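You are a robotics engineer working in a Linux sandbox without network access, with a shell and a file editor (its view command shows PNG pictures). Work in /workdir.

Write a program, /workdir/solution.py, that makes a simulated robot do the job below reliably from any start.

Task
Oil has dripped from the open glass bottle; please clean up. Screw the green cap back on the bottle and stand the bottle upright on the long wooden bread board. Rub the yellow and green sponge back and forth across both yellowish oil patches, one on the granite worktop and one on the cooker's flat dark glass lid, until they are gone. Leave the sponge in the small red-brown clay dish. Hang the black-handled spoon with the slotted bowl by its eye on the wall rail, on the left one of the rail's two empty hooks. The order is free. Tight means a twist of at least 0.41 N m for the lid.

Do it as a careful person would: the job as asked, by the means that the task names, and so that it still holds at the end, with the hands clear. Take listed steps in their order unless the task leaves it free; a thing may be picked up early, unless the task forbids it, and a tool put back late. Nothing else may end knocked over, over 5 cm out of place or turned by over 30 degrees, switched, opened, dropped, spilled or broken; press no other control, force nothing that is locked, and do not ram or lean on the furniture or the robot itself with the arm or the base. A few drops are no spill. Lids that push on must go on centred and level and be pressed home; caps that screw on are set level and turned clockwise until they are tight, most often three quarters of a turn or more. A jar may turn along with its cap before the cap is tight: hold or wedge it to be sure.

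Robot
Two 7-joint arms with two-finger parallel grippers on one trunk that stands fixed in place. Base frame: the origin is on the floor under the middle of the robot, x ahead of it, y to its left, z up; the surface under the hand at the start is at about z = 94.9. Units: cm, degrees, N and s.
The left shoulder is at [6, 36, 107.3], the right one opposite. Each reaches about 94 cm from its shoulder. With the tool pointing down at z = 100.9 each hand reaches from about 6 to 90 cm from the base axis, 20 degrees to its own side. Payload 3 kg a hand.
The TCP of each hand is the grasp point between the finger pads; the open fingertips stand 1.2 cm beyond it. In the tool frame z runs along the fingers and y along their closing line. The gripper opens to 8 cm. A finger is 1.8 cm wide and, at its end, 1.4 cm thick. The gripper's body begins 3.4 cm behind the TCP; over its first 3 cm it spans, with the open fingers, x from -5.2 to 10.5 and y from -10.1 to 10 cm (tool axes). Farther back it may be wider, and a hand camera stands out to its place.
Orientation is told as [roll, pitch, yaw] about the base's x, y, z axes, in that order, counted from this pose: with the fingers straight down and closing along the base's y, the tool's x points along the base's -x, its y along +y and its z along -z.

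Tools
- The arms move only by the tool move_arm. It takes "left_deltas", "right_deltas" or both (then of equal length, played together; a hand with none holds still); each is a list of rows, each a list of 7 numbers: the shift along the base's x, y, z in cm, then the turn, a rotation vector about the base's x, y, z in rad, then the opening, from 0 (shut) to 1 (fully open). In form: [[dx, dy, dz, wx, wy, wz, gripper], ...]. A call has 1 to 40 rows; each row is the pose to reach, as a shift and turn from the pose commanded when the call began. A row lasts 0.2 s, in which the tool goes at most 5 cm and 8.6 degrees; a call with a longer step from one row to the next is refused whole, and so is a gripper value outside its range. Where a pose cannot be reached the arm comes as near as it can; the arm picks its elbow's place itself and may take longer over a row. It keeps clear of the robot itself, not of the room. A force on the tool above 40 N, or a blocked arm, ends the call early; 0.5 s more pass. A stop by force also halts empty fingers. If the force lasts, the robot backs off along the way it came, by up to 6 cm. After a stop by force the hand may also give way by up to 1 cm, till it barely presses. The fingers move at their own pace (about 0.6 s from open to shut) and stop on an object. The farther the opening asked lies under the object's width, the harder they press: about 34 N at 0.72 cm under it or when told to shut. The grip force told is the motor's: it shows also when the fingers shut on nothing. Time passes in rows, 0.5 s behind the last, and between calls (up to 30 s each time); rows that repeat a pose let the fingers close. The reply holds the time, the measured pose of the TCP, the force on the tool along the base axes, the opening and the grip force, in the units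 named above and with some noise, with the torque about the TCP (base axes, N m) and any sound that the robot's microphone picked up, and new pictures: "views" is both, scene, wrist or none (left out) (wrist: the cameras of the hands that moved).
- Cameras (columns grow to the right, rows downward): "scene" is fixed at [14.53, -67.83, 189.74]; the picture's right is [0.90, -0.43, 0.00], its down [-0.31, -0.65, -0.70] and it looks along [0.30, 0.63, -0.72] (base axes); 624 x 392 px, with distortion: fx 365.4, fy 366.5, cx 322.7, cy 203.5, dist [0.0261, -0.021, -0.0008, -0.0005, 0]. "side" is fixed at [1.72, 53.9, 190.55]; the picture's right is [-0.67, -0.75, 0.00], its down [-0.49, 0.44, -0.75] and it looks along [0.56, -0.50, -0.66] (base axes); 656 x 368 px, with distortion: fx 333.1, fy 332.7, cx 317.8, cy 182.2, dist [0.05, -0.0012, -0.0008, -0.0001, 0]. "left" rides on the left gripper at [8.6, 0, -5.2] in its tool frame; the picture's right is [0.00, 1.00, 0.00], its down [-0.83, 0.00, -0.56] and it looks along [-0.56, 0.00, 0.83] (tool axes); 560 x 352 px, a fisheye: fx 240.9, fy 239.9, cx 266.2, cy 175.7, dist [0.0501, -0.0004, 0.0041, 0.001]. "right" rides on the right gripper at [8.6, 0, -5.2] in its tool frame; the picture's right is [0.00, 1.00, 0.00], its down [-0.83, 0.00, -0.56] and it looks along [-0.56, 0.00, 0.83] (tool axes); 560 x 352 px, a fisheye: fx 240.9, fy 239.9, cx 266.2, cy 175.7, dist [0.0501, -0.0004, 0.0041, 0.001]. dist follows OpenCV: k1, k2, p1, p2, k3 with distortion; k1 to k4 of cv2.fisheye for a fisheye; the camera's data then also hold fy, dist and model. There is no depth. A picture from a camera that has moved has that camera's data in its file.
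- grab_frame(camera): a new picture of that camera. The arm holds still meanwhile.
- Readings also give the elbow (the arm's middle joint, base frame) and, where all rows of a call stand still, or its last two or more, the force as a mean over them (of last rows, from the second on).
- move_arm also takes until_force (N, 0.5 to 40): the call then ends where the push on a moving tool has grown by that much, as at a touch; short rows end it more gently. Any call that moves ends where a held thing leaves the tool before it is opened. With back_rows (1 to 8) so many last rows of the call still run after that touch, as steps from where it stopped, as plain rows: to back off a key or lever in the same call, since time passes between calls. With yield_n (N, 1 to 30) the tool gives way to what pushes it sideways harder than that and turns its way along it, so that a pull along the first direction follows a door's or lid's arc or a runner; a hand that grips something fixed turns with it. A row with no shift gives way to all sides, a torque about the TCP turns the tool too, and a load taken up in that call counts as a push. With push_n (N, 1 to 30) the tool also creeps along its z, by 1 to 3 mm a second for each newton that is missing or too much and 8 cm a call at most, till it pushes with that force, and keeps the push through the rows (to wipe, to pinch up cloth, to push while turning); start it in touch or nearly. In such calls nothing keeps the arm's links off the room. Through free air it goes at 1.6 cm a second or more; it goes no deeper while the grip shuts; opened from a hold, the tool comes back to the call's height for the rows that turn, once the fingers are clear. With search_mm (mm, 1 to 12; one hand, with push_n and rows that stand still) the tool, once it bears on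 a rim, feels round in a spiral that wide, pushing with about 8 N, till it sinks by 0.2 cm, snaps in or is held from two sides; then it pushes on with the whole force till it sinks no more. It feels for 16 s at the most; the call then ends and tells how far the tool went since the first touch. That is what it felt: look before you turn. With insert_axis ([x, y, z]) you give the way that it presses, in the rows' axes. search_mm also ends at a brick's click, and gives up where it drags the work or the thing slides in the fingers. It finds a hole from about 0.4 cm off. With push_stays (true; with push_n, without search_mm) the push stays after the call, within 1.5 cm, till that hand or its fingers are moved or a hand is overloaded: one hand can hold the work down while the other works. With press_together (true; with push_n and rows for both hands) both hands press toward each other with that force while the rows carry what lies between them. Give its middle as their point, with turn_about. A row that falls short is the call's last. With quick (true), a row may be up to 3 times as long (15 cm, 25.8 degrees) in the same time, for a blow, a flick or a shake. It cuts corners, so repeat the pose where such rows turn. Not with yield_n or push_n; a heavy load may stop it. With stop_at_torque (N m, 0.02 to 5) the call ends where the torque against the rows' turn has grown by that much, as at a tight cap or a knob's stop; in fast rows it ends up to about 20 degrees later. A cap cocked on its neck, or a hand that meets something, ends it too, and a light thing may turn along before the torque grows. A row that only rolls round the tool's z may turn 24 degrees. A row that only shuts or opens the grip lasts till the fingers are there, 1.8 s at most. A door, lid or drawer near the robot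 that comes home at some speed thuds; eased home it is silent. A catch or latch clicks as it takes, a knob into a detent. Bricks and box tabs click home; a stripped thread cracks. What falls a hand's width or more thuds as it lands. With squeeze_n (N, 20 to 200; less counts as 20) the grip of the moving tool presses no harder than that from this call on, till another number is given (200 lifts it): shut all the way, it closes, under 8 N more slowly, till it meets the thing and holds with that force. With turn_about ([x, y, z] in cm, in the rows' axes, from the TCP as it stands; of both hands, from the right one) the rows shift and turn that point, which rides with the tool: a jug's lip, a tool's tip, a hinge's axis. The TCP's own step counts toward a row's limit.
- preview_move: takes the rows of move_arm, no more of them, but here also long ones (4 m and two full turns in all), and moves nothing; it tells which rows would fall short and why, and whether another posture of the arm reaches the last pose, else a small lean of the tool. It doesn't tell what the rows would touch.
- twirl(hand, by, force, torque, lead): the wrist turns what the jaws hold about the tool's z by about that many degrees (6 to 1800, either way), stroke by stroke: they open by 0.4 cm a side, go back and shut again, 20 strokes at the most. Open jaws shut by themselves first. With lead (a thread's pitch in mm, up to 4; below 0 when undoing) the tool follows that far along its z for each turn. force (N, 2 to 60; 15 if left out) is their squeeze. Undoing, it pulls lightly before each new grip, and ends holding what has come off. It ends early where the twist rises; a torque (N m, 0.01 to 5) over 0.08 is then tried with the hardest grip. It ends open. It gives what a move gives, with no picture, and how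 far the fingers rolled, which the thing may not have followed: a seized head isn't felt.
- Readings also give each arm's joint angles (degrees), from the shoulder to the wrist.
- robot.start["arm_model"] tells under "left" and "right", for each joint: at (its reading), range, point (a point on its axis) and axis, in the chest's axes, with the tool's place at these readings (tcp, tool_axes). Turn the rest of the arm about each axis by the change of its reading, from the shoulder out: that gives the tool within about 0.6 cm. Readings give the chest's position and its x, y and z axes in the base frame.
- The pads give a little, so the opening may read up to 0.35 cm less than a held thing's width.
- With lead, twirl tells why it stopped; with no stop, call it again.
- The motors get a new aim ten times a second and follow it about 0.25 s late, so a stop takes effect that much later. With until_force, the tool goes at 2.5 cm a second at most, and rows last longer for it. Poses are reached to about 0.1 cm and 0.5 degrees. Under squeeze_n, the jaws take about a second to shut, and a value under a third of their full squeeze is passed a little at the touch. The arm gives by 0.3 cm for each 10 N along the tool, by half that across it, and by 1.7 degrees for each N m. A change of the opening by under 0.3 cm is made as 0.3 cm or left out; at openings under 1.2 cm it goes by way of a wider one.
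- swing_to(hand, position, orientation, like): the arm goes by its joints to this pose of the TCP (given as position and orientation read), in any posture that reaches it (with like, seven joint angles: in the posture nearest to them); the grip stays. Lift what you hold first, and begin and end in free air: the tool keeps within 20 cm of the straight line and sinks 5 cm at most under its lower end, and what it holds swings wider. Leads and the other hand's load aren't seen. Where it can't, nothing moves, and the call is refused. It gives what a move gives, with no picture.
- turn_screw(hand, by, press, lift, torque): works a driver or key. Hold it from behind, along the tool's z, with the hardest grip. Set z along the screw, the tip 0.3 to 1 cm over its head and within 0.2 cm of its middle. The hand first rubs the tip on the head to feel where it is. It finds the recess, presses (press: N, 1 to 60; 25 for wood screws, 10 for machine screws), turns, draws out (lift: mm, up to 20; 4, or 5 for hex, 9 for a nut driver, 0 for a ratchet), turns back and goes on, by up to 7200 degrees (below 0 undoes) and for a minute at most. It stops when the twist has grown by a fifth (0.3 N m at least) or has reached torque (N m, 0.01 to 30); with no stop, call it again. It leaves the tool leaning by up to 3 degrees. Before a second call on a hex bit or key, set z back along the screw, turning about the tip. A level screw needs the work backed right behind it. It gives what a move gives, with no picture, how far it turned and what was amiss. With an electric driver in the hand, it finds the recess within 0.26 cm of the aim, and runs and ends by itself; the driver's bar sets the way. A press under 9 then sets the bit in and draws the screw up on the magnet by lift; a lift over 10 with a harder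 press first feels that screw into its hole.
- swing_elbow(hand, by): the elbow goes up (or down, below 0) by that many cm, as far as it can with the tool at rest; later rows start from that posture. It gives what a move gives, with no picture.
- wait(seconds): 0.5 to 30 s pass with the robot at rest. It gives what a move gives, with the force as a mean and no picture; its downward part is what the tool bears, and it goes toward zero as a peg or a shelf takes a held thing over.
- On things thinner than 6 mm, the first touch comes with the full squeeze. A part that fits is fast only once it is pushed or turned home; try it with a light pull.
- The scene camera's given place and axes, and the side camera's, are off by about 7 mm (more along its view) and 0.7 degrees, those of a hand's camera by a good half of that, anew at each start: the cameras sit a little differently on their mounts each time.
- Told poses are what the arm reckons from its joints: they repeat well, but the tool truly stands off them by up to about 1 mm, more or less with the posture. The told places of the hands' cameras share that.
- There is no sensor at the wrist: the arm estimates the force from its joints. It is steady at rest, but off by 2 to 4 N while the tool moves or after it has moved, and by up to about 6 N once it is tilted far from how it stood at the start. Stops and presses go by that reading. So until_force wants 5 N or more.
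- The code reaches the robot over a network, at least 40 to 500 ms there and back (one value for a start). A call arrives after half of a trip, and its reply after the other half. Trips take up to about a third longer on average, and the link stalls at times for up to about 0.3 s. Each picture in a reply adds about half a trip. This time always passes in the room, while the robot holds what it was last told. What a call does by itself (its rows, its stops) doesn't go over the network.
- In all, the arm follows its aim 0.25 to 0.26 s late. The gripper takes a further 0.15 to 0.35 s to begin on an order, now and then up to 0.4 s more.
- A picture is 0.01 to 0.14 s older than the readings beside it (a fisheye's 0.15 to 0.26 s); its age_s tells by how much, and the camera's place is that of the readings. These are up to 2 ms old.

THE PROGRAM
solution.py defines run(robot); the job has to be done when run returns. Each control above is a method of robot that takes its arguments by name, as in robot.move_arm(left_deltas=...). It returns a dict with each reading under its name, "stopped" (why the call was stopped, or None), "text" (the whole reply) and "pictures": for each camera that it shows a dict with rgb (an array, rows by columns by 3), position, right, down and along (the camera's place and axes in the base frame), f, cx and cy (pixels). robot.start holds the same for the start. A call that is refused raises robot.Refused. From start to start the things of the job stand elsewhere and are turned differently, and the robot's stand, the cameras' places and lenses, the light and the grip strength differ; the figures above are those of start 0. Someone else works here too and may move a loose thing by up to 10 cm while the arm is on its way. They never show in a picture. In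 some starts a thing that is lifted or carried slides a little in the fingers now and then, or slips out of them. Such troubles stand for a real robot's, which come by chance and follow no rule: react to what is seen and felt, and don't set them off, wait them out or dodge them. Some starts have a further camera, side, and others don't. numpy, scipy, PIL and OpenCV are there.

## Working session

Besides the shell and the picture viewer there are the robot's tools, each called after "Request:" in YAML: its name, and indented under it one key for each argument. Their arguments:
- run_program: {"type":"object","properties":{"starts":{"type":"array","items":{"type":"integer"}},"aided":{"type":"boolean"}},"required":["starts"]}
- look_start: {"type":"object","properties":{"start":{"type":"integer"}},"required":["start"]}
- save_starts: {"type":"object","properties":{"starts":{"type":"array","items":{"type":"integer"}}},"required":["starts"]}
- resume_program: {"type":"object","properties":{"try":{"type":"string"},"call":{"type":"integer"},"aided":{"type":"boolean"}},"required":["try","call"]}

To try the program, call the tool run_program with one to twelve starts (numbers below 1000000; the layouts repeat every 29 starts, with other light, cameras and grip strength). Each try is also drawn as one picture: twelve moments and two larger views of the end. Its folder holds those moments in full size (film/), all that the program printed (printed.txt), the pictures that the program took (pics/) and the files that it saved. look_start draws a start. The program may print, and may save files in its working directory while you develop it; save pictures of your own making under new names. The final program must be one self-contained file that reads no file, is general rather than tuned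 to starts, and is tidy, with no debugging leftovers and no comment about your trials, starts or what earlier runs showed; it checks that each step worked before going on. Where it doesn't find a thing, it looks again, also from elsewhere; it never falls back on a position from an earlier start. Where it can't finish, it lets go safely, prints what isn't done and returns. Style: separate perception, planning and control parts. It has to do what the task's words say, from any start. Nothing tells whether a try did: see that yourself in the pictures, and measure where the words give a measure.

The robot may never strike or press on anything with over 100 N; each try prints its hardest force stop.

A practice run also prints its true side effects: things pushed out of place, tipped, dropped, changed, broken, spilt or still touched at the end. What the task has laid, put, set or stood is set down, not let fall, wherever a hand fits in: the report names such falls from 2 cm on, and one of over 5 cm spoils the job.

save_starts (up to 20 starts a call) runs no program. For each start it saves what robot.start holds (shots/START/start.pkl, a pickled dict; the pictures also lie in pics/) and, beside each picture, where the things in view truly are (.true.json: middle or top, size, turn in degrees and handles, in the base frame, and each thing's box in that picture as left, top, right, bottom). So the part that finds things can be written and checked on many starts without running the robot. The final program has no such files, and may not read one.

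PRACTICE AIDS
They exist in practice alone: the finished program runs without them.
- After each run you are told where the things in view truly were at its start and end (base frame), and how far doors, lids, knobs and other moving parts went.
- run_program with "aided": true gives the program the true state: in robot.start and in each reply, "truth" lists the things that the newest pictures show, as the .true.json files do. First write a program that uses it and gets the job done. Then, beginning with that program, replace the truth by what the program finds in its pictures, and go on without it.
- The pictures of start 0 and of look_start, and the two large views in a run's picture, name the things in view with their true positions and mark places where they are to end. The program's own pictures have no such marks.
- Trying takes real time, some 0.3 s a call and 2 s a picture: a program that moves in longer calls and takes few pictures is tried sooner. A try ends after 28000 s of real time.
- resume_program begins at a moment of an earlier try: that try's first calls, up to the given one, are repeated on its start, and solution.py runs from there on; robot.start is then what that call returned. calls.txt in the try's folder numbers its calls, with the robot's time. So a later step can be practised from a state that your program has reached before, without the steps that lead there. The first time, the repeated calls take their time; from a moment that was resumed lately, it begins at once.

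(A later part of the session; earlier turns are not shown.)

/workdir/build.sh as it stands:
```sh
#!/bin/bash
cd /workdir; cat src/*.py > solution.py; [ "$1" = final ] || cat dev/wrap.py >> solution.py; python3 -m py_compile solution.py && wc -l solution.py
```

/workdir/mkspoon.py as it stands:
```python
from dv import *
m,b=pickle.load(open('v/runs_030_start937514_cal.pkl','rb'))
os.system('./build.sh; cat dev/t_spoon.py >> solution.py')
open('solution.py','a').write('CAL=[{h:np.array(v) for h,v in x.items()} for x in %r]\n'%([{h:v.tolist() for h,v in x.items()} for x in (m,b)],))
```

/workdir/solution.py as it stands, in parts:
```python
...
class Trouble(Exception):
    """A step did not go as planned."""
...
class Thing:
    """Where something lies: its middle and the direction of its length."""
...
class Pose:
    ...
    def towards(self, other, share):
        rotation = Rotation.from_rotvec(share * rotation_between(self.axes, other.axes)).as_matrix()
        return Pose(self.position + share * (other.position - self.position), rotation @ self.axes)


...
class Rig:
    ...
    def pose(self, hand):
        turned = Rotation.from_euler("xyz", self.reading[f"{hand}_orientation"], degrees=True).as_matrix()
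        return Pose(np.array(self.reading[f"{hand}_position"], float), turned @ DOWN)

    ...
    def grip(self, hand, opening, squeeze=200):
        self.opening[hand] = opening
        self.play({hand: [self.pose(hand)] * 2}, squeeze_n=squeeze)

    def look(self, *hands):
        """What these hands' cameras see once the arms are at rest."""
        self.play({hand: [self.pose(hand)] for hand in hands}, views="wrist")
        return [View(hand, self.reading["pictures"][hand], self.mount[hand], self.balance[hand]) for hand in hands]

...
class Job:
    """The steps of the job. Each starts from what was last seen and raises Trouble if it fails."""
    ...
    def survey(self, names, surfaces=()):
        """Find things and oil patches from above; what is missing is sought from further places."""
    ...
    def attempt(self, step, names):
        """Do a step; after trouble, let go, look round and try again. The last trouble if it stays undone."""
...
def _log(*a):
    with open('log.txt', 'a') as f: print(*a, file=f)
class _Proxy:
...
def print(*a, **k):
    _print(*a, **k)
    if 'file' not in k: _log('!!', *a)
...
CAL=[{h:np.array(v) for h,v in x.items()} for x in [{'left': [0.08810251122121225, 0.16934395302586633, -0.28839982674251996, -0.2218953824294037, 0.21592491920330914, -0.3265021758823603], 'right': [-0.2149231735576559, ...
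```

```bash
cd /workdir; cut -c1-250 runs/031_start937514/log.txt
```

```text
      T bottle [ 69.5   8.  108.9] tilt 0 yaw -31.0
      T board [70.  -3.5 95.7] tilt 0 yaw -89.0
      T sponge [44.3 44.8 97.3] tilt None yaw None
      T dish [44.3 44.9 96.8] tilt 0 yaw 81.0
      T spoon [73.7 -9.9 97.3] tilt 90 yaw 112.0
      T lid [ 69.5   8.  120.8] tilt 0 yaw -14.0
1 t370.9 survey/get_ready/move_both L [40.08, 19.95, 126.99] [0.1, 0.1, 0.0] F [-1.6, -0.9, -0.3] M [0.0, -0.39, 0.09] w 7.99 0.1 q [ 21 -31   3 120   2  91  24]  
1 t370.9 survey/get_ready/move_both R [40.09, -20.0, 127.03] [-0.2, -0.2, 0.3] F [-1.9, 1.3, -0.6] M [-0.26, -0.21, -0.02] w 7.99 0.1 q [ 13 -32   9 120   4  92  20]  
2 t372.7 survey/views_from/move_both L [47.93, 18.1, 127.02] [-0.1, 29.8, -0.1] F [-1.0, -0.4, -1.5] M [-0.1, -0.19, -0.17] w 7.99 0.1 q [ 19   2  -1  84  10 122  21]  
2 t372.7 survey/views_from/move_both R [47.89, -18.04, 127.04] [0.0, 29.8, -0.1] F [0.2, 1.3, -1.6] M [-0.25, -0.1, -0.08] w 7.99 0.0 q [ 12   2   7  84  10 122  22]  
      T opener [ 85.1  13.7 126.5] tilt 0 yaw -90.0
3 t373.6 survey/views_from/look L [47.94, 18.08, 126.98] [-0.1, 29.8, -0.1] F [-0.7, -0.9, -0.4] M [-0.04, -0.23, -0.17] w 7.99 0.0 q [ 19   2  -1  84  10 122  21]  
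3 t373.6 survey/views_from/look R [47.93, -18.03, 126.96] [0.0, 29.9, -0.1] F [-0.1, 1.1, -2.1] M [-0.31, -0.09, 0.0] w 7.99 0.0 q [ 12   2   7  84  10 122  22]  
4 t376.9 survey/views_from/move_both L [44.99, 23.94, 126.96] [-0.1, 15.3, -75.1] F [-1.0, -0.6, -0.9] M [-0.09, -0.16, -0.01] w 7.99 0.1 q [ 24 -20   0 110 -12 100 -52]  
4 t376.9 survey/views_from/move_both R [45.0, -23.98, 127.02] [0.0, 15.0, 75.0] F [0.2, 1.8, -0.4] M [-0.2, -0.01, 0.02] w 7.99 0.1 q [ 17 -20   5 110 -10  99 -54]  
5 t377.8 survey/views_from/look L [45.0, 23.93, 126.97] [-0.1, 15.3, -75.0] F [-1.0, -0.5, -1.0] M [-0.09, -0.16, -0.02] w 7.99 0.1 q [ 24 -20   0 110 -12 100 -52]  
5 t377.8 survey/views_from/look R [45.01, -23.97, 127.01] [0.0, 15.0, 74.9] F [0.2, 1.8, -0.5] M [-0.2, 0.01, 0.02] w 7.99 0.0 q [ 17 -20   5 110 -10  99 -54]  
6 t380.9 survey/views_from/move_both L [40.0, 20.05, 126.96] [0.1, -0.5, 0.1] F [-2.0, -0.2, -1.4] M [-0.08, -0.42, -0.01] w 7.99 0.0 q [ 13 -32   9 120   4  91  20]  
6 t380.9 survey/views_from/move_both R [40.04, -20.0, 126.96] [0.0, -0.1, 0.1] F [0.2, -0.4, -0.1] M [0.02, -0.15, -0.02] w 7.99 0.1 q [  6 -33  13 120   7  92  18]  
7 t381.8 survey/views_from/look L [40.01, 20.06, 126.97] [0.1, -0.5, 0.0] F [-2.1, -0.3, -1.3] M [-0.09, -0.45, 0.0] w 7.99 0.0 q [ 13 -32   9 120   4  91  20]  
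7 t381.8 survey/views_from/look R [40.04, -20.0, 126.97] [0.0, 0.0, 0.2] F [0.1, -0.3, -0.1] M [0.03, -0.15, -0.01] w 7.99 0.0 q [  6 -33  13 120   7  92  17]  
8 t385.0 survey/views_from/move_both L [48.05, 18.0, 127.0] [0.1, 25.2, 75.2] F [-1.9, 0.1, -1.3] M [-0.08, -0.32, 0.09] w 7.99 0.1 q [  1 -19   9 112  28  90  84]  
8 t385.0 survey/views_from/move_both R [48.01, -18.04, 127.06] [-0.3, 25.3, -75.4] F [-0.6, 0.6, -1.6] M [-0.1, 0.04, -0.17] w 7.99 0.1 q [ -6 -19  15 111  30  91  83]  
9 t385.8 survey/views_from/look L [48.03, 18.01, 127.01] [0.0, 25.2, 75.0] F [-1.5, 0.4, -1.1] M [-0.11, -0.31, 0.04] w 7.99 0.0 q [  1 -19   9 112  28  90  84]  
9 t385.8 survey/views_from/look R [48.0, -18.04, 127.07] [-0.2, 25.2, -75.3] F [-0.3, 0.7, -1.7] M [-0.11, 0.07, -0.17] w 7.99 0.0 q [ -6 -19  15 111  30  91  82]  
    = find_dish (([44.31, 44.64, 98.5 ]), -46.2)  0.4s
    = find_spoon (([82.04, -6.77, 97.3 ]), -158.9)  0.6s
10 t390.1 survey/get_ready/move_both L [39.96, 19.92, 127.0] [0.0, 0.0, -0.1] F [0.7, -0.7, 0.6] M [-0.14, 0.02, 0.08] w 7.99 0.0 q [ 13 -32   9 120   5  92  20]  
10 t390.1 survey/get_ready/move_both R [40.03, -20.0, 126.99] [0.0, -0.1, 0.0] F [1.0, 2.3, -0.8] M [-0.17, 0.2, 0.03] w 7.99 0.1 q [  6 -33  13 120   7  92  18]  
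    = plan_hanger right  0.0s
    = plan_hanger right  0.0s
    = plan_retrieval ('right', [Pose(position=([ 68.79, -11.88,  97.9 ]), axes=([[ 0.93,  0.36,  0.  ],
       [ 0.36, -0.93,  0.  ],
       [ 0.  ,  0.  , -1.  ]])), Pose(position=([ 68.79, -11.88, 102.3 ]), axes=([[ 0.93,  0.36,  0.  ],
       [ 0.36, -0.93,  0.  ],
       [ 0.  ,  0.  , -1.  ]])), Pose(position=([ 38.08,  -1.51, 102.3 ]), axes=([[ 0.93,  0.36,  0.  ],
       [ 0.36, -0.93,  0.  ],
       [ 0.  ,  0.  , -1.  ]])), Pose(position=([ 37.93,   1.03, 102.3 ]), axes=([[ 0.97, -0.25,  0.  ],
       [-0.25, -0.97,  0.  ],
       [ 0.  ,  0.  , -1.  ]])), Pose(position=([ 39.27,   3.19, 102.3 ]), axes=([[ 0.65, -0.76,  0.  ],
       [-0.76, -0.65,  0.  ],
       [ 0.  ,  0.  , -1.  ]])), Pose(position=([ 41.61,   4.18, 102.3 ]), axes=([[ 0.09, -1.  ,  0.  ],
       [-1.  , -0.09,  0.  ],
       [ 0.  ,  0.  , -1.  ]])), Pose(position=([ 44.1 ,   3.64, 102.3 ]), axes=([[-0.5 , -0.87,  0.  ],
       [-0.87,  0.5 ,  0.  ],
       [ 0.  ,  0.  , -1.  ]])), Pose(position=([44.1 ,  3.64, 96.3 ]), axes=([[-0.5 , -0.87,  0.  ],
       [-0.87,  0.5 ,  0.  ],
       [ 0.  ,  0.  , -1.  ]]))], Thing(centre=([37.  , -8.66, 95.7 ]), yaw=60))  0.3s
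11 t393.1 hang_spoon/retrieve_spoon/park/go/move L [34.03, 42.08, 121.05] [0.0, 0.0, 0.0] F [-0.1, -1.9, 1.6] M [-0.02, -0.11, 0.14] w 7.99 0.0 q [  7 -51 -12 140  -9  90  -1]  
12 t398.8 hang_spoon/retrieve_spoon/go/move R [63.95, -13.28, 126.83] [-0.1, 0.1, 170.5] F [-1.4, 0.0, -0.4] M [-0.14, -0.18, 0.0] w 4.0 0.1 q [  17   15    5   70   -1   95 -148]  
13 t402.0 hang_spoon/retrieve_spoon/go/move R [68.79, -11.92, 102.25] [0.2, 0.0, -158.7] F [-0.1, 1.1, 0.5] M [-0.16, -0.04, 0.2] w 4.0 0.1 q [  15   24    7   92   -3   64 -178]  
14 t407.2 hang_spoon/retrieve_spoon/feel R [68.8, -11.84, 97.71] [0.2, 0.0, -158.7] F [0.2, -0.7, 0.4] M [0.05, -0.01, 0.23] w 4.0 0.0 q [  15   27    7   95   -4   58 -178] stopped in row 23 (right hand): the force on the tool changed by as much as 
15 t408.2 hang_spoon/retrieve_spoon/move R [68.78, -11.83, 97.9] [0.2, 0.0, -158.7] F [-0.4, 0.3, -0.5] M [0.0, -0.05, 0.1] w 4.0 0.0 q [  15   27    7   95   -4   58 -178]  
16 t409.6 hang_spoon/retrieve_spoon/grip R [68.78, -11.84, 97.92] [-0.1, 0.4, -158.7] F [0.8, 1.3, -0.3] M [-0.11, 0.08, 0.1] w 0.86 39.8 q [  15   26    7   96   -4   58 -178]  
17 t418.3 hang_spoon/retrieve_spoon/move R [41.53, 4.12, 102.29] [-0.1, -0.5, 97.5] F [-1.2, 1.1, -2.5] M [-0.2, -0.14, 0.09] w 0.86 39.9 q [ 22   1  26 125   0  54 -49]  
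      T spoon [ 42.2  -1.1 101.6] tilt 91 yaw 8.0
18 t420.6 hang_spoon/retrieve_spoon/move R [44.11, 3.61, 102.28] [-0.1, -0.5, 59.6] F [0.2, -0.2, 0.9] M [-0.13, 0.11, -0.07] w 0.0 30.9 q [ 22   3  24 122  -2  54 -12] stopped in row 8 (right hand): the held thing left the tool; the commanded pose i
      T spoon [41.3 -0.8 95.7] tilt 90 yaw -28.0
!! Trouble: the right arm didn't get where it was sent: stopped in row 8 (right hand): the held thing left the tool; the commanded pose is now the measured one.
19 t421.7 let_go/go/move L [34.01, 42.0, 120.97] [0.0, 0.0, 0.0] F [-0.7, -0.3, 0.1] M [-0.07, -0.24, 0.0] w 7.99 0.0 q [  7 -51 -12 140  -9  90  -1]  
20 t423.3 let_go/grip R [44.09, 3.62, 102.28] [-0.1, -0.4, 59.7] F [0.1, -0.3, 0.7] M [-0.13, 0.11, -0.07] w 4.5 0.1 q [ 22   3  24 122  -2  54 -12]  
21 t428.8 let_go/go/move R [38.04, -57.07, 127.04] [0.2, 0.1, 0.0] F [-0.3, 1.5, 1.3] M [-0.25, 0.06, -0.08] w 4.5 0.0 q [ -7 -32 -18 119 -10  92 -23]  
      T lid [ 49.1 -72.5  94. ] tilt None yaw None
22 t431.6 survey/get_ready/move_both L [39.96, 19.99, 127.02] [0.0, 0.0, 0.1] F [-0.2, -1.2, 0.7] M [0.01, -0.1, 0.12] w 7.99 0.0 q [ 14 -32   8 120   4  92  21]  
22 t431.6 survey/get_ready/move_both R [40.01, -19.95, 126.96] [-0.2, 0.1, -0.1] F [-1.0, 0.3, 0.0] M [-0.16, -0.11, -0.01] w 4.5 0.1 q [  3 -33  16 120   8  92  16]  
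23 t433.5 survey/views_from/move_both L [47.96, 18.03, 126.97] [0.2, 29.7, -0.1] F [-0.1, -1.6, 0.4] M [-0.01, -0.04, -0.14] w 7.99 0.2 q [ 13   3   6  84  10 122  22]  
23 t433.5 survey/views_from/move_both R [47.91, -18.03, 127.03] [-0.2, 29.7, -0.1] F [-0.4, 1.9, -0.1] M [-0.33, -0.03, 0.01] w 4.5 0.1 q [  2   3  17  84  10 122  22]  
24 t434.3 survey/views_from/look L [48.01, 18.01, 126.98] [0.2, 29.7, -0.1] F [-0.5, -1.6, -0.4] M [-0.04, -0.06, -0.09] w 7.99 0.0 q [ 13   3   6  84  10 122  22]  
24 t434.3 survey/views_from/look R [47.95, -18.04, 126.99] [-0.2, 29.7, -0.1] F [0.0, 1.3, -0.1] M [-0.29, -0.02, 0.04] w 4.5 0.0 q [  2   3  17  84  10 121  22]  
25 t437.5 survey/views_from/move_both L [44.98, 24.0, 126.96] [-0.4, 15.3, -75.3] F [0.5, -4.2, 0.0] M [0.34, -0.02, 0.04] w 7.99 0.0 q [ 18 -20   5 110 -10 100 -54]  
25 t437.5 survey/views_from/move_both R [45.04, -23.92, 127.06] [0.1, 14.9, 75.0] F [0.0, 1.9, -1.7] M [-0.33, 0.04, 0.05] w 4.5 0.0 q [  7 -21  13 110  -8  99 -57]  
26 t438.3 survey/views_from/look L [44.98, 23.98, 126.98] [-0.3, 15.3, -75.2] F [0.4, -4.2, 0.9] M [0.32, -0.06, 0.05] w 7.99 0.1 q [ 18 -20   5 110 -10 100 -54]  
26 t438.3 survey/views_from/look R [45.01, -23.91, 127.07] [0.2, 15.0, 75.0] F [-0.2, 1.9, -1.8] M [-0.3, -0.01, 0.04] w 4.5 0.0 q [  7 -21  13 110  -8  99 -57]  
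27 t441.5 survey/views_from/move_both L [40.05, 19.99, 127.02] [0.0, -0.1, 0.3] F [-2.0, 1.2, 1.0] M [-0.17, -0.28, 0.06] w 7.99 0.1 q [  7 -32  13 120   7  92  18]  
27 t441.5 survey/views_from/move_both R [39.95, -20.03, 126.91] [-0.2, -0.1, 0.0] F [-0.9, 0.1, -0.5] M [-0.04, -0.2, 0.06] w 4.5 0.1 q [ -5 -35  21 120  11  93  13]  
28 t442.4 survey/views_from/look L [40.05, 19.97, 127.02] [0.0, 0.0, 0.2] F [-2.0, 1.1, 0.9] M [-0.17, -0.28, 0.07] w 7.99 0.0 q [  7 -32  13 120   7  92  18]  
28 t442.4 survey/views_from/look R [39.95, -20.04, 126.93] [-0.2, -0.1, 0.1] F [-0.9, 0.1, -0.6] M [-0.05, -0.19, 0.06] w 4.5 0.1 q [ -5 -34  21 120  11  93  13]  
29 t445.5 survey/views_from/move_both L [47.99, 18.08, 127.03] [0.1, 25.0, 74.9] F [-2.4, -1.3, -0.6] M [0.09, -0.49, 0.16] w 7.99 0.0 q [ -6 -19  14 111  29  91  82]  
29 t445.5 survey/views_from/move_both R [48.07, -17.96, 127.07] [0.0, 25.2, -74.9] F [-1.3, 1.1, 0.3] M [-0.39, 0.01, -0.28] w 4.5 0.1 q [-18 -20  24 111  33  93  80]  
30 t446.4 survey/views_from/look L [47.97, 18.09, 127.04] [0.1, 25.0, 74.9] F [-2.4, -1.1, -0.1] M [0.1, -0.5, 0.13] w 7.99 0.0 q [ -6 -19  14 111  29  91  82]  
30 t446.4 survey/views_from/look R [48.06, -17.96, 127.07] [0.1, 25.2, -74.8] F [-1.4, 1.1, 0.3] M [-0.39, 0.01, -0.28] w 4.5 0.1 q [-18 -20  24 111  33  93  80]  
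    = find_dish (([44.16, 44.59, 98.5 ]), 43.3)  0.4s
    = find_spoon (([37.14, -8.96, 97.3 ]), 60.9)  0.5s
    = find_spoon (([37.5, -8.2, 95.7]), 61.0)  0.5s
31 t450.9 survey/get_ready/move_both L [39.97, 19.99, 126.97] [-0.1, 0.1, 0.1] F [-1.0, -3.1, 0.7] M [0.19, -0.16, -0.01] w 7.99 0.0 q [  7 -32  13 120   7  92  18]  
31 t450.9 survey/get_ready/move_both R [40.0, -20.04, 126.93] [0.2, -0.1, -0.2] F [-0.7, 0.8, 1.0] M [-0.14, -0.08, -0.05] w 4.5 0.0 q [ -5 -34  20 120  12  92  13]  
32 t452.3 survey/get_ready R [40.0, -19.94, 126.97] [0.1, -0.1, 0.1] F [-1.0, -0.2, 0.2] M [-0.16, -0.22, -0.02] w 4.5 0.0 q [ 12 -32   9 120   5  91  20]  
    = plan_hanger right  0.0s
    = plan_hanger right  0.0s
33 t455.1 hang_spoon/fetch/take/hover_over/park/go/move L [34.05, 41.98, 120.98] [0.1, 0.0, 0.0] F [-2.7, -1.7, 2.0] M [-0.09, -0.53, 0.17] w 7.99 0.1 q [  1 -50  -8 140  -7  90  -4]  
34 t459.4 hang_spoon/fetch/take/hover_over/go/move R [37.06, -8.88, 102.36] [-0.2, 0.0, 60.9] F [-0.5, 0.6, 0.3] M [-0.08, -0.09, -0.01] w 4.0 0.0 q [ 29 -20  12 147   5  53 -24]  
35 t460.2 hang_spoon/fetch/take/hover_over/look_again/look R [37.07, -8.87, 102.38] [-0.2, 0.0, 60.9] F [-0.4, 0.6, 0.1] M [-0.08, -0.08, -0.01] w 4.0 0.1 q [ 29 -20  12 147   5  53 -24]  
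    = find_spoon (([37.33, -8.26, 95.7 ]), 62.4)  0.2s
36 t462.0 hang_spoon/fetch/take/move R [36.97, -9.01, 99.24] [-0.1, 0.1, 62.4] F [0.0, 1.0, 0.7] M [-0.06, -0.01, 0.02] w 4.0 0.1 q [ 29 -18  13 150   5  48 -25]  
37 t463.9 hang_spoon/fetch/take/feel R [36.93, -8.98, 96.3] [-0.1, 0.2, 62.3] F [-1.4, 0.7, 0.6] M [-0.11, -0.11, 0.19] w 4.0 0.1 q [ 28 -14  13 152   4  42 -24]  
38 t465.3 hang_spoon/fetch/take/grip R [36.93, -8.98, 96.31] [-0.1, 0.1, 62.3] F [-1.3, 0.6, 0.6] M [-0.1, -0.11, 0.18] w 1.48 40.5 q [ 28 -14  13 152   4  42 -24]  
39 t469.6 hang_spoon/move R [37.0, -9.0, 129.3] [-0.1, 0.3, 62.3] F [-0.9, 1.8, -1.3] M [-0.25, 0.02, -0.07] w 1.48 39.4 q [ 28 -25  10 111   4  94 -25]  
      T spoon [ 41.3  -0.8 128.7] tilt 90 yaw -28.0
40 t472.2 hang_spoon/go/move R [48.05, -30.02, 129.33] [0.4, -0.2, 0.2] F [-1.6, 1.2, -0.9] M [-0.19, -0.06, 0.08] w 1.48 40.2 q [  8 -22   0 109   0  93   8]  
      T spoon [ 57.3 -30.  128.7] tilt 90 yaw -90.0
41 t478.0 hang_spoon/move R [70.04, -14.73, 131.33] [-89.0, 84.5, 86.1] F [-2.7, 1.0, 1.3] M [0.08, 0.19, 0.0] w 1.48 39.8 q [  10   -3   10  110 -121   29  -50]  
      T spoon [ 71.2 -13.9 122.1] tilt 6 yaw 73.0
42 t480.1 hang_spoon/move R [79.08, -8.03, 131.34] [-94.1, 89.8, 86.0] F [-2.8, 2.3, 0.3] M [0.13, 0.13, -0.2] w 1.48 39.8 q [  12   17   10   85 -119   26  -62]  
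      T spoon [ 80.2  -8.  122.1] tilt 3 yaw 78.0
43 t480.9 hang_spoon/thread_eye/look R [79.08, -8.04, 131.32] [-84.0, 89.8, 96.1] F [-2.5, 2.4, 0.4] M [0.12, 0.14, -0.18] w 1.48 39.9 q [  12   17   10   85 -119   26  -62]  
    = eye_in_hand [6.47 0.13 0.28]  0.2s
44 t482.6 hang_spoon/thread_eye/move R [81.04, -7.95, 131.72] [1.4, 87.0, -178.4] F [-2.2, 2.5, 1.7] M [0.18, 0.09, -0.37] w 1.48 39.8 q [  12   21   10   80 -110   23  -72]  
      T spoon [ 81.7  -7.9 122.4] tilt 0 yaw 78.0
45 t484.4 hang_spoon/thread_eye/feel R [82.82, -7.96, 131.56] [1.6, 87.0, -178.6] F [-2.8, 2.1, 2.3] M [0.07, 0.16, -0.22] w 1.48 40.4 q [  12   24   10   75 -108   23  -74]  
      T spoon [ 83.4  -7.9 122.3] tilt 0 yaw 78.0
46 t486.3 hang_spoon/thread_eye/feel R [84.24, -7.86, 130.93] [0.8, 87.0, -178.9] F [-3.1, 1.2, 1.8] M [0.03, 0.19, 0.01] w 1.48 39.9 q [  12   27   10   71 -108   22  -75]  
      T spoon [ 84.9  -7.9 121.7] tilt 0 yaw 78.0
47 t489.4 hang_spoon/thread_eye/feel R [84.38, -8.0, 129.92] [-1.3, 87.1, 178.5] F [-2.1, 0.8, 4.5] M [0.22, 0.44, 0.05] w 1.48 40.1 q [  12   28   10   72 -110   22  -73] stopped in row 13 (right hand): the force on the tool changed by as much as wa
      T spoon [ 85.   -8.  120.7] tilt 0 yaw 77.0
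48 t490.9 hang_spoon/grip R [84.33, -7.89, 129.94] [-0.7, 87.2, 179.1] F [-2.8, 1.0, 3.2] M [0.17, 0.3, -0.03] w 4.0 0.0 q [  12   28   10   72 -110   23  -73]  
49 t493.9 hang_spoon/move R [73.07, -8.01, 131.37] [-70.3, 89.7, 109.8] F [-1.9, 1.4, 3.1] M [0.31, 0.16, -0.14] w 4.0 0.0 q [  14    6   10   99 -120   28  -58]  
50 t494.7 hang_spoon/look R [73.1, -8.03, 131.35] [-65.7, 89.8, 114.3] F [-1.9, 1.4, 3.0] M [0.31, 0.16, -0.13] w 4.0 0.0 q [  14    6   10   99 -120   28  -58]  
    = spoon_hangs True  0.0s
51 t501.6 hang_spoon/move R [48.92, -29.43, 129.48] [-5.2, 0.5, 5.2] F [-0.6, 0.1, -0.1] M [-0.03, -0.23, -0.06] w 4.0 0.1 q [  9 -20   2 106  -4  94   5]  
52 t502.6 hang_spoon/move R [48.02, -30.09, 129.34] [-0.1, 0.3, 0.3] F [-1.1, 0.7, 0.3] M [-0.1, 0.0, 0.0] w 4.0 0.1 q [  8 -22   0 109   0  94   8]  
!! None
53 t505.9 look_back/check_bottle/go/move R [67.26, 6.28, 129.28] [0.2, -20.1, 34.4] F [-1.9, -0.3, 0.7] M [-0.09, -0.04, 0.0] w 4.0 0.0 q [26 30 15 50 -8 80  3]  
54 t506.7 look_back/check_bottle/look_again/look R [67.26, 6.26, 129.28] [0.2, -20.1, 34.3] F [-1.5, 0.0, 0.2] M [-0.13, -0.03, 0.0] w 4.0 0.2 q [26 30 15 50 -8 80  3]  
    = find_capped_bottle (([69.65,  8.09, 96.5 ]), 60.7)  0.1s
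55 t509.7 look_back/go/move R [39.95, -20.0, 126.91] [0.1, -0.2, 0.3] F [-0.3, 1.9, -0.5] M [-0.25, 0.03, -0.07] w 4.0 0.1 q [ 15 -32   7 120   4  91  21]  
!! None
```

View /workdir/runs/031_start937514/film.png

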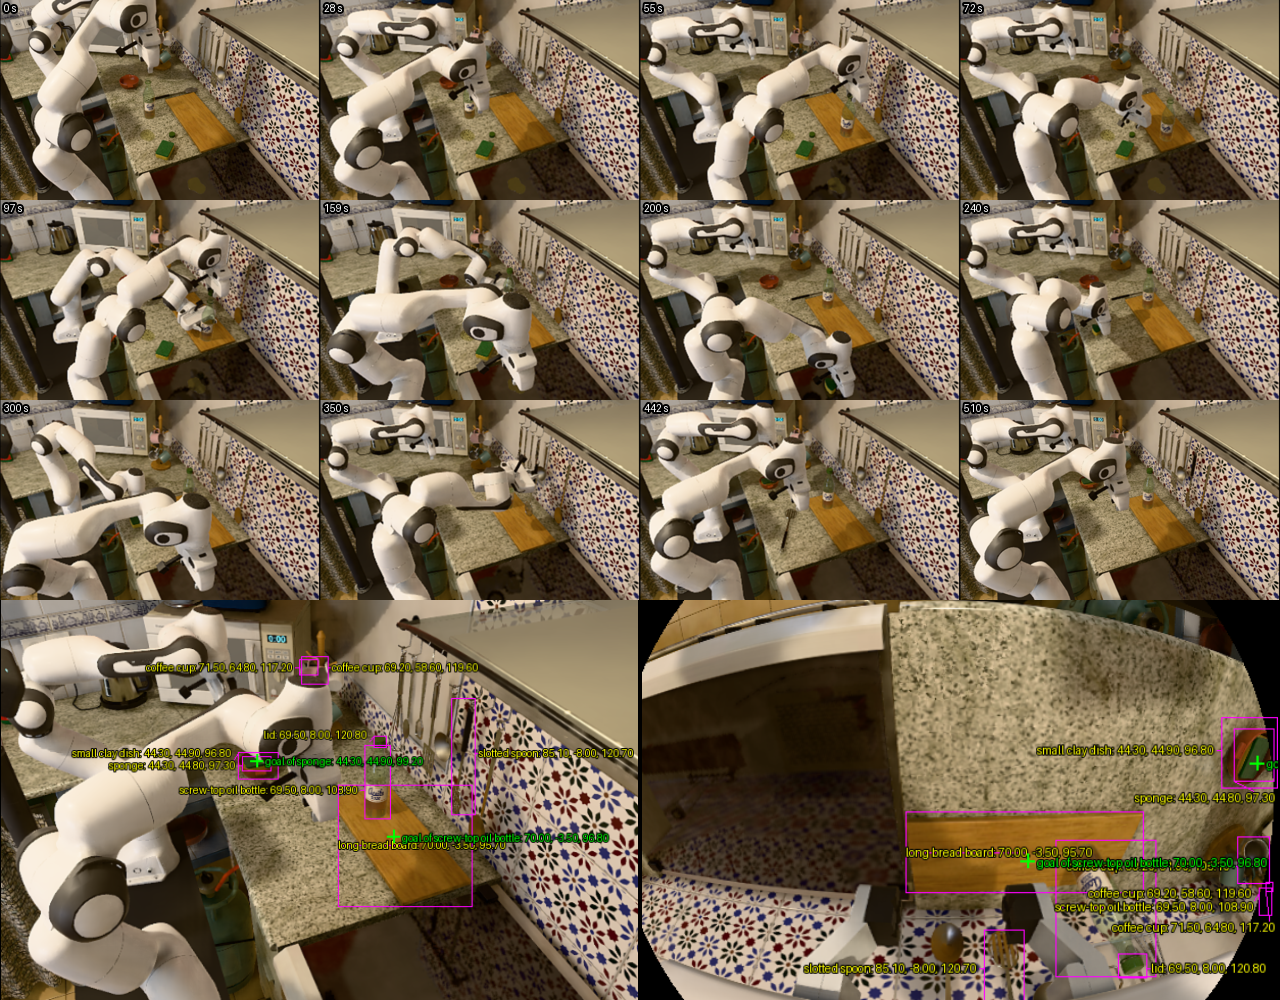

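```bash
cd /workdir; cat > dev/t_spoon.py <<'E'


def run(robot):
    j = Job(_Proxy(robot)); r = j.rig; j.cap_state = 'tight'; j.calibrated = True
    r.mount, r.balance = CAL
    j.things.update(board=Thing(np.array([70, -3.5, 96.2]), -89), dish=Thing(np.array([44.3, 44.9, 98.5])), bottle=Thing(np.array([69.7, 8.0, 96.5])))
    j.hook = np.array([85.07, -8.05, 142.53])
    j.patches = {'granite': np.array([[30., -60, 94.9]]), 'cooker lid': np.array([[30., -60, 94.9]])}
    move = r.move
    def patched(hand, *poses, **k):
        if DROPS and len(poses) == 3 and hand in j.held and poses[-1].axes[0, 2] > 0.99 and r.pose(hand).axes[2, 2] < -0.99:
            f = DROPS.pop(0); n = int(f); al = (r.pose(hand),) + poses
            move(hand, *poses[:n], al[n].towards(al[n + 1], f - n)); r.grip(hand, 3.0); r.grip(hand, 0.0); r.look(hand)
            raise Trouble('test drop')
        return move(hand, *poses, **k)
    r.move = patched
    try:
        j.survey(['dish', 'spoon'])
        print(j.attempt(j.hang_spoon, ['dish', 'spoon']))
        print(j.attempt(j.look_back, ['bottle']))
    except Exception: _log(_tb.format_exc()); raise
E
python3 mkspoon.py; echo 'DROPS=[0.02,0.6,1.2,1.8];ATTEMPTS=6' >> solution.py; grep -n "^16[3-6] " runs/031_start937514/calls.txt; tail -3 runs/031_start937514/calls.txt
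```

```text
1830 solution.py
163:163 446.4 s move_arm
164:164 450.9 s move_arm
165:165 452.3 s swing_to
166:166 455.1 s move_arm
186 505.9 s move_arm
187 506.7 s move_arm
188 509.7 s move_arm
```

Request:
resume_program:
  try: "031_start937514"
  call: 165
  aided: true

```text
start 937514: the program ran to its end; ended at 772 s after 152 calls; force stops 0; side effects: none; picture: runs/032_start937514/film.png
truly, at the start (base frame, cm): screw-top oil bottle middle [46.3, 9.6, 107.3], turned -1.0 degrees; long bread board middle [70.0, -3.5, 95.7], turned -89.0 degrees; sponge middle [44.3, -19.3, 96.5]; small clay dish middle [44.3, 44.9, 96.8], turned 81.0 degrees; slotted spoon middle [66.6, 23.2, 95.7], turned -90.0 degrees; tool rail hook 6 top [84.8, -8.0, 137.1], turned -90.0 degrees
truly, at the end (base frame, cm): screw-top oil bottle middle [69.5, 8.0, 108.9], turned -31.0 degrees; long bread board middle [70.0, -3.5, 95.7], turned -89.0 degrees; sponge middle [44.3, 44.8, 97.3]; small clay dish middle [44.3, 44.9, 96.8], turned 81.0 degrees; slotted spoon middle [57.2, -28.7, 95.5], turned -94.0 degrees; tool rail hook 6 top [84.8, -8.0, 137.1], turned -90.0 degrees; coffee cup middle [69.2, 58.6, 119.6], turned 71.0 degrees; lid middle [69.5, 8.0, 120.8], turned -14.0 degrees; coffee cup middle [69.2, 61.9, 105.1], turned 7.0 degrees; coffee cup middle [71.5, 64.8, 117.2], turned -58.0 degrees
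truly, parts that move: top green drawer slides from 0 (shut) to 390 (open) mm: 0 at the start, 0 to 0 on the way, 0 at the end; cooker glass lid turns from 0 (shut) to 90 (open) degrees: -0 at the start, -0 to -0 on the way, -0 at the end; oven dial turns from 0 (shut) to 240 (open) degrees: 0 at the start, 0 to 0 on the way, 0 at the end
Trouble: test drop.
Trouble: the spoon isn't where it was.
Trouble: the spoon isn't where it was.
Trouble: the spoon isn't where it was.
Trouble: the spoon isn't where it was.
Trouble: the spoon isn't where it was.
the spoon isn't where it was
None
```

```bash
cd /workdir; grep -nE "find_spoon|T spoon|!!" runs/032_start937514/log.txt | cut -c1-200 | head -30; ls runs/032_start937514/pics | head -60 | tr '\n' ' '; cat fake.py | head -60; grep -n "def find_spoon" -B32 -A50 src/c_find.py
```

```text
5:      T spoon [41.2 -0.5 95.7] tilt 90 yaw -29.0
27:    = find_spoon (([37.14, -8.14, 97.3 ]), -118.5)  0.6s
28:    = find_spoon (([37.3 , -7.74, 95.7 ]), 61.6)  0.6s
36:    = find_spoon (([37.25, -7.7 , 95.7 ]), 61.0)  0.2s
41:      T spoon [ 41.2  -0.6 128.7] tilt 90 yaw -29.0
43:      T spoon [ 57.  -30.  128.3] tilt 88 yaw -89.0
45:      T spoon [ 57.3 -29.7 128.4] tilt 88 yaw -88.0
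48:      T spoon [ 57.2 -28.7  95.5] tilt 91 yaw -94.0
52:!! Trouble: test drop.
76:    = find_spoon None  0.5s
77:    = find_spoon None  0.5s
94:    = find_spoon None  1.0s
95:    = find_spoon None  1.0s
105:    = find_spoon None  0.1s
106:!! Trouble: the spoon isn't where it was.
128:    = find_spoon None  0.5s
129:    = find_spoon None  0.5s
146:    = find_spoon None  1.0s
147:    = find_spoon None  0.9s
156:    = find_spoon None  0.1s
157:!! Trouble: the spoon isn't where it was.
179:    = find_spoon None  0.5s
180:    = find_spoon None  0.5s
197:    = find_spoon None  0.9s
198:    = find_spoon None  0.9s
208:    = find_spoon None  0.1s
209:!! Trouble: the spoon isn't where it was.
231:    = find_spoon None  0.5s
232:    = find_spoon None  0.5s
249:    = find_spoon None  0.9s
205_left.json 205_left.png 205_right.json 205_right.png 207_left.json 207_left.png 207_right.json 207_right.png 209_left.json 209_left.png 209_right.json 209_right.png 212_left.json 212_left.png 212_right.json 212_right.png 216_right.json 216_right.png 226_right.json 226_right.png 233_left.json 233_left.png 233_right.json 233_right.png 235_left.json 235_left.png 235_right.json 235_right.png 237_left.json 237_left.png 237_right.json 237_right.png 240_left.json 240_left.png 240_right.json 240_right.png 242_left.json 242_left.png 242_right.json 242_right.png 244_left.json 244_left.png 244_right.json 244_right.png 246_left.json 246_left.png 246_right.json 246_right.png 248_left.json 248_left.png 248_right.json 248_right.png 255_right.json 255_right.png 260_left.json 260_left.png 260_right.json 260_right.png 262_left.json 262_left.png import dv,sys
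from dv import *
exec(open('dev/kin0.py').read().split('class Cam')[0])
import warnings;warnings.simplefilter('ignore')
class Fake:
    class Refused(Exception):pass
    def __init__(s,n,shove=None):
        st=pickle.load(open(f'shots/{n}/start.pkl','rb'));s.c={h:Chain(st,h) for h in HANDS};s.q={h:s.c[h].at.copy() for h in HANDS}
        s.P={h:Pose(*s.c[h].fk(s.q[h])[:2]) for h in HANDS};s.w={h:8. for h in HANDS};s.t=0;s.held={};s.notes=[];s.m=99;s.gap=(99,);s.n=0;s.aa=(99,)
        T=truth(n);o=np.array(T['6']['top'])-[84.8,-13,137.1];s.o=o
        c=np.array(T['sponge']['corners'])[:,:2];e=max(c[1]-c[0],c[2]-c[1],key=np.linalg.norm)
        s.T=dict(bottle=Thing(at_height(T['bottle']['centre'],WORKTOP)),cap=Thing(o+[52,-15,95.7]),sponge=Thing(at_height(T['sponge']['centre'],96.5),wrap(bearing(e),180)),dish=Thing(at_height(T['dish']['centre'],98.5)),board=Thing(at_height(T['board']['centre'],96.2),T['board']['yaw']),spoon=Thing(np.array(T['spoon']['centre'])-[8.25,0,0]))
        if shove: s.T[shove[0]].centre+=shove[1]
        s.start=s.reply(None)
    def reply(s,stopped):
        r=dict(stopped=stopped,time=s.t,pictures={h:None for h in HANDS})
        for h in HANDS:r.update({h+'_position':s.P[h].position.copy(),h+'_orientation':Rotation.from_matrix(s.P[h].axes@DOWN).as_euler('xyz',degrees=True),h+'_grip_width':s.w[h],h+'_joint angles':s.q[h].copy()})
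        return r
    def where(s):
        import traceback;return '/'.join(f.name for f in traceback.extract_stack() if 'h_job' in f.filename)[15:]
    def balls(s,h):
        p,R,P,A=s.c[h].fk(s.q[h]);b=A[5]*(-SIDE[h])
        L=[(*(P[1]+t*(P[3]-P[1])),7) for t in(.5,1)]+[(*(P[3]+t*(P[5]-P[3])),6) for t in(.3,.6,1)]+[(*(P[5]+8*b+t*unit(P[3]-P[5])),5) for t in(0,7,14)]
        return np.vstack([arm_balls(h,s.P[h],s.w[h])[:-3],L])
    def move_arm(s,left_deltas=None,right_deltas=None,**k):
        D={h:np.array(d) for h,d in zip(HANDS,(left_deltas,right_deltas)) if d is not None};P0=dict(s.P);s.t+=.8;s.n+=1
        for h,d in D.items():
            assert 1<=len(d)<=40;z=np.vstack([np.zeros(7),d]);assert np.linalg.norm(np.diff(z[:,:3],axis=0),axis=1).max()<=5
            r=Rotation.from_rotvec(z[:,3:6]);assert (r[1:]*r[:-1].inv()).magnitude().max()<.15 and np.linalg.norm(np.diff(z[:,3:6],axis=0),axis=1).max()<.15+9*('x' in sys.argv),(s.where(),z)
            g=d[0,6]*8
            if g>0:
                if h in s.held and s.held[h][0]=='spoon' and s.P[h].position[2]>120: s.hung=True
                s.held.pop(h,None);s.w[h]=g
            elif h not in s.held:
                n=min(HOLDS,key=lambda n:distance(s.T[n].centre[:2],s.P[h].position[:2])+99*(n=='cap' and h=='left' and s.P[h].position[2]>100));t=s.T[n]
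                s.held[h]=(n,(t.centre-s.P[h].position)@s.P[h].axes,t.yaw-tool_yaw(h,s.P[h]));s.w[h]=dict(bottle=2.6 if s.P[h].position[2]>112 else 6.5,cap=3.2,sponge=2.4,spoon=1.5)[n]
        for i in range(len(d)):
            s.t+=.2
            for h,d in D.items():
                s.P[h]=Pose(P0[h].position+d[i,:3],Rotation.from_rotvec(d[i,3:6]).as_matrix()@P0[h].axes)
                c=s.c[h];s.q[h],ok=c.ik(s.q[h],s.P[h].position,s.P[h].axes,margin=0)
                m=min((s.q[h]-c.lim[:,0]).min(),(c.lim[:,1]-s.q[h]).min());s.m=min(s.m,m)
                if (not ok or m<3) and (h,s.where()) not in [x[:2] for x in s.notes]:s.notes.append((h,s.where(),ok,s.q[h].round(),s.P[h].position.round()))
                if h in s.held:
                    n,off,dy=s.held[h];s.T[n]=Thing(s.P[h].place(off),dy+tool_yaw(h,s.P[h]))
                b=s.balls(h);near=distance(s.P[h].position[:2],s.T['bottle'].centre[:2])<6
                g=clearance({'bottle':s.T['bottle']},b[19:] if near else b)
                if g<s.gap[0]:s.gap=(round(g,1),h,s.where())
                b2=s.balls(OTHER[h]);g=(distance(b[:,None,:3],b2[:,:3])-b[:,3:]-b2[:,3]).min()
                if g<s.aa[0]:s.aa=(round(g,1),h,s.where())
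                if 'until_force' in k and h in s.held and d[-1,2]<-1.2:
                    z=s.T[n].centre[2];xy=s.T[n].centre
                    lv=BOARD_TOP if outside(s.T['board'],(23,10),xy)<0 else DISH_FLOOR if distance(xy[:2],s.T['dish'].centre[:2])<3 else WORKTOP
                    rest=dict(bottle=lv,sponge=lv+1.6,cap=lv+.8 if z<110 else 121.1,spoon=lv+.8 if z<110 else 136.5-7.55)[n]
                    if z<=rest:
                        s.P[h]=s.P[h].raised(rest-z);s.T[n].centre[2]=rest;return s.reply('force')
        return s.reply(None)
    def swing_to(s,hand,position,orientation,like):
        s.q[hand]=np.array(like);return s.reply(None)
    def twirl(s,hand,**k):
250-    body, colour = {"dish": (dish_corners, clay_colour), "board": (board_corners, board_colour)}[name]
251-    evidence = colour(view.rgb)
252-    covered = slice(int(view.middle[1] + view.focal[1] * (-0.2 if name == "dish" else 0.22)), None)
253-    evidence[covered] = np.maximum(evidence[covered], 0)
254-    thing, quality = fit_thing(view, known, body, evidence, step=2.0)
255-    return thing if quality > 0.15 else None
256-
257-
258-def handle_corners(spoon):
259-    return box(spoon.centre, HANDLE_SIZE, turn(EZ, spoon.yaw))
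260-
261-
262-def handle_darkness(view, middle_line, across):
263-    """Evidence for the black handle, scaled by its own level and the level beside it."""
264-    image = view.rgb.max(axis=-1)
265-    inside = np.median(view.sample(middle_line[None], image))
266-    side_lines = np.array([middle_line + apart * across for apart in (-2.2, -1.6, 1.6, 2.2)])
267-    beside = np.percentile(view.sample(side_lines, image), 60)
268-    return darkness(image, inside, beside) if inside < 0.6 * beside else -np.ones_like(image)
269-
270-
271-def bareness(view, start, direction):
272-    """How much speckled granite or wood shows along the strip where the spoon's smooth steel shaft would lie."""
273-    strip = Sheet(start, direction, np.cross(EZ, direction), (7.0, 15.0), (-1.0, 1.0), 0.1)
274-    if not view.frames(strip.points).all():
275-        return None
276-    colours = ndimage.uniform_filter1d(view.sample(strip.points), 5, axis=1)
277-    level = np.log(colours[:, strip.shape[1] // 2].mean(axis=-1) + 8)
278-    wood = (board_colour(colours) > 0).mean(axis=0).min()
279-    return np.median(np.abs(level[4:] - level[:-4])) + wood
280-
281-
282:def find_spoon(views, support, known=None):
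283-    """The middle of the spoon's handle, and the direction from there to its bowl."""
284-    sheet = work_area(HANDLE_LEVEL + support - WORKTOP, 0.2)
285-    colours, _ = mosaic(views, sheet)
286-    level = sheet.blur(colours.max(axis=-1), 0.15)
287-    bridged = sheet.bridge(sheet.blur(level, 0.3), 2.0)
288-    for points in sheet.blobs((level < 0.47 * bridged) & (bridged > 35), 0.8):
289-        spoon, length, width = rectangle(points)
290-        if not (10 < length < 15.5 and width < 3.0 and spoon.centre[0] > DECK_FRONT):
291-            continue
292-        along, across = heading(spoon.yaw), heading(spoon.yaw + 90)
293-        line = spoon.centre + np.linspace(-4, 4, 40)[:, None] * along
294-        spoon = settle(views, spoon, handle_corners, lambda view: handle_darkness(view, line, across))
295-        if spoon is None:
296-            continue
297-        if known and abs(wrap(spoon.yaw - known.yaw, 180)) < 45:
298-            return Thing(spoon.centre, known.yaw + wrap(spoon.yaw - known.yaw, 180))
299-        ends = [[bareness(view, spoon.centre, way * along) for way in (1, -1)] for view in views]
300-        ends = [pair for pair in ends if None not in pair]
301-        if ends:
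302-            ahead, behind = np.median(ends, axis=0)
303-            return Thing(spoon.centre, wrap(spoon.yaw + (0 if ahead < behind else 180)))
304-    return None
305-
306-
307-def largest_part(mask):
308-    labels, _ = ndimage.label(mask)
309-    return labels == 1 + np.argmax(np.bincount(labels.ravel(), minlength=2)[1:])
310-
311-
312-def surface_area(sheet, colours, seen, on_lid):
313-    """Where the cooker's lid is, a rectangle of mostly dark rows and columns, or else the worktop beside it."""
314-    ahead = seen & (sheet.points[..., 0] > DECK_FRONT)
315-    dark = ahead & (colours[..., 1] < 0.45 * GRANITE_GREY)
316-    columns = largest_part(2 * dark.sum(axis=0) > ahead.sum(axis=0))
317-    rows = largest_part(2 * dark[:, columns].sum(axis=1) > ahead[:, columns].sum(axis=1))
318-    return rows[:, None] & columns if on_lid else seen & ~columns
319-
320-
321-def oil_contrast(sheet, colours, area, on_lid):
322-    """How much like oil an area looks, where a patch stands out by about 1, and where its surface is bare."""
323-    colours = sheet.blur(colours, 0.2 if on_lid else 0.45)
324-    red, green, blue = np.moveaxis(colours, -1, 0)
325-    if on_lid:
326-        oily = (green - 0.3 * red - 0.45 * blue) / 8
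327-        surface = (green < 80) & (greenness(colours) < 0.05)
328-    else:
329-        yellow, orange = np.minimum(red, green) - blue, np.maximum(red - green, 0)
330-        oily = (yellow - 1.5 * orange + 0.2 * (green - GRANITE_GREY)) / 24  # shadows are yellowish too, but darker
331-        surface = (np.abs(greenness(colours)) < 0.1) & (np.abs(oily - 0.75) < 1.75) & (green > 45)
332-    return oily, ndimage.minimum_filter(surface & area, int(1.6 / sheet.step))
```

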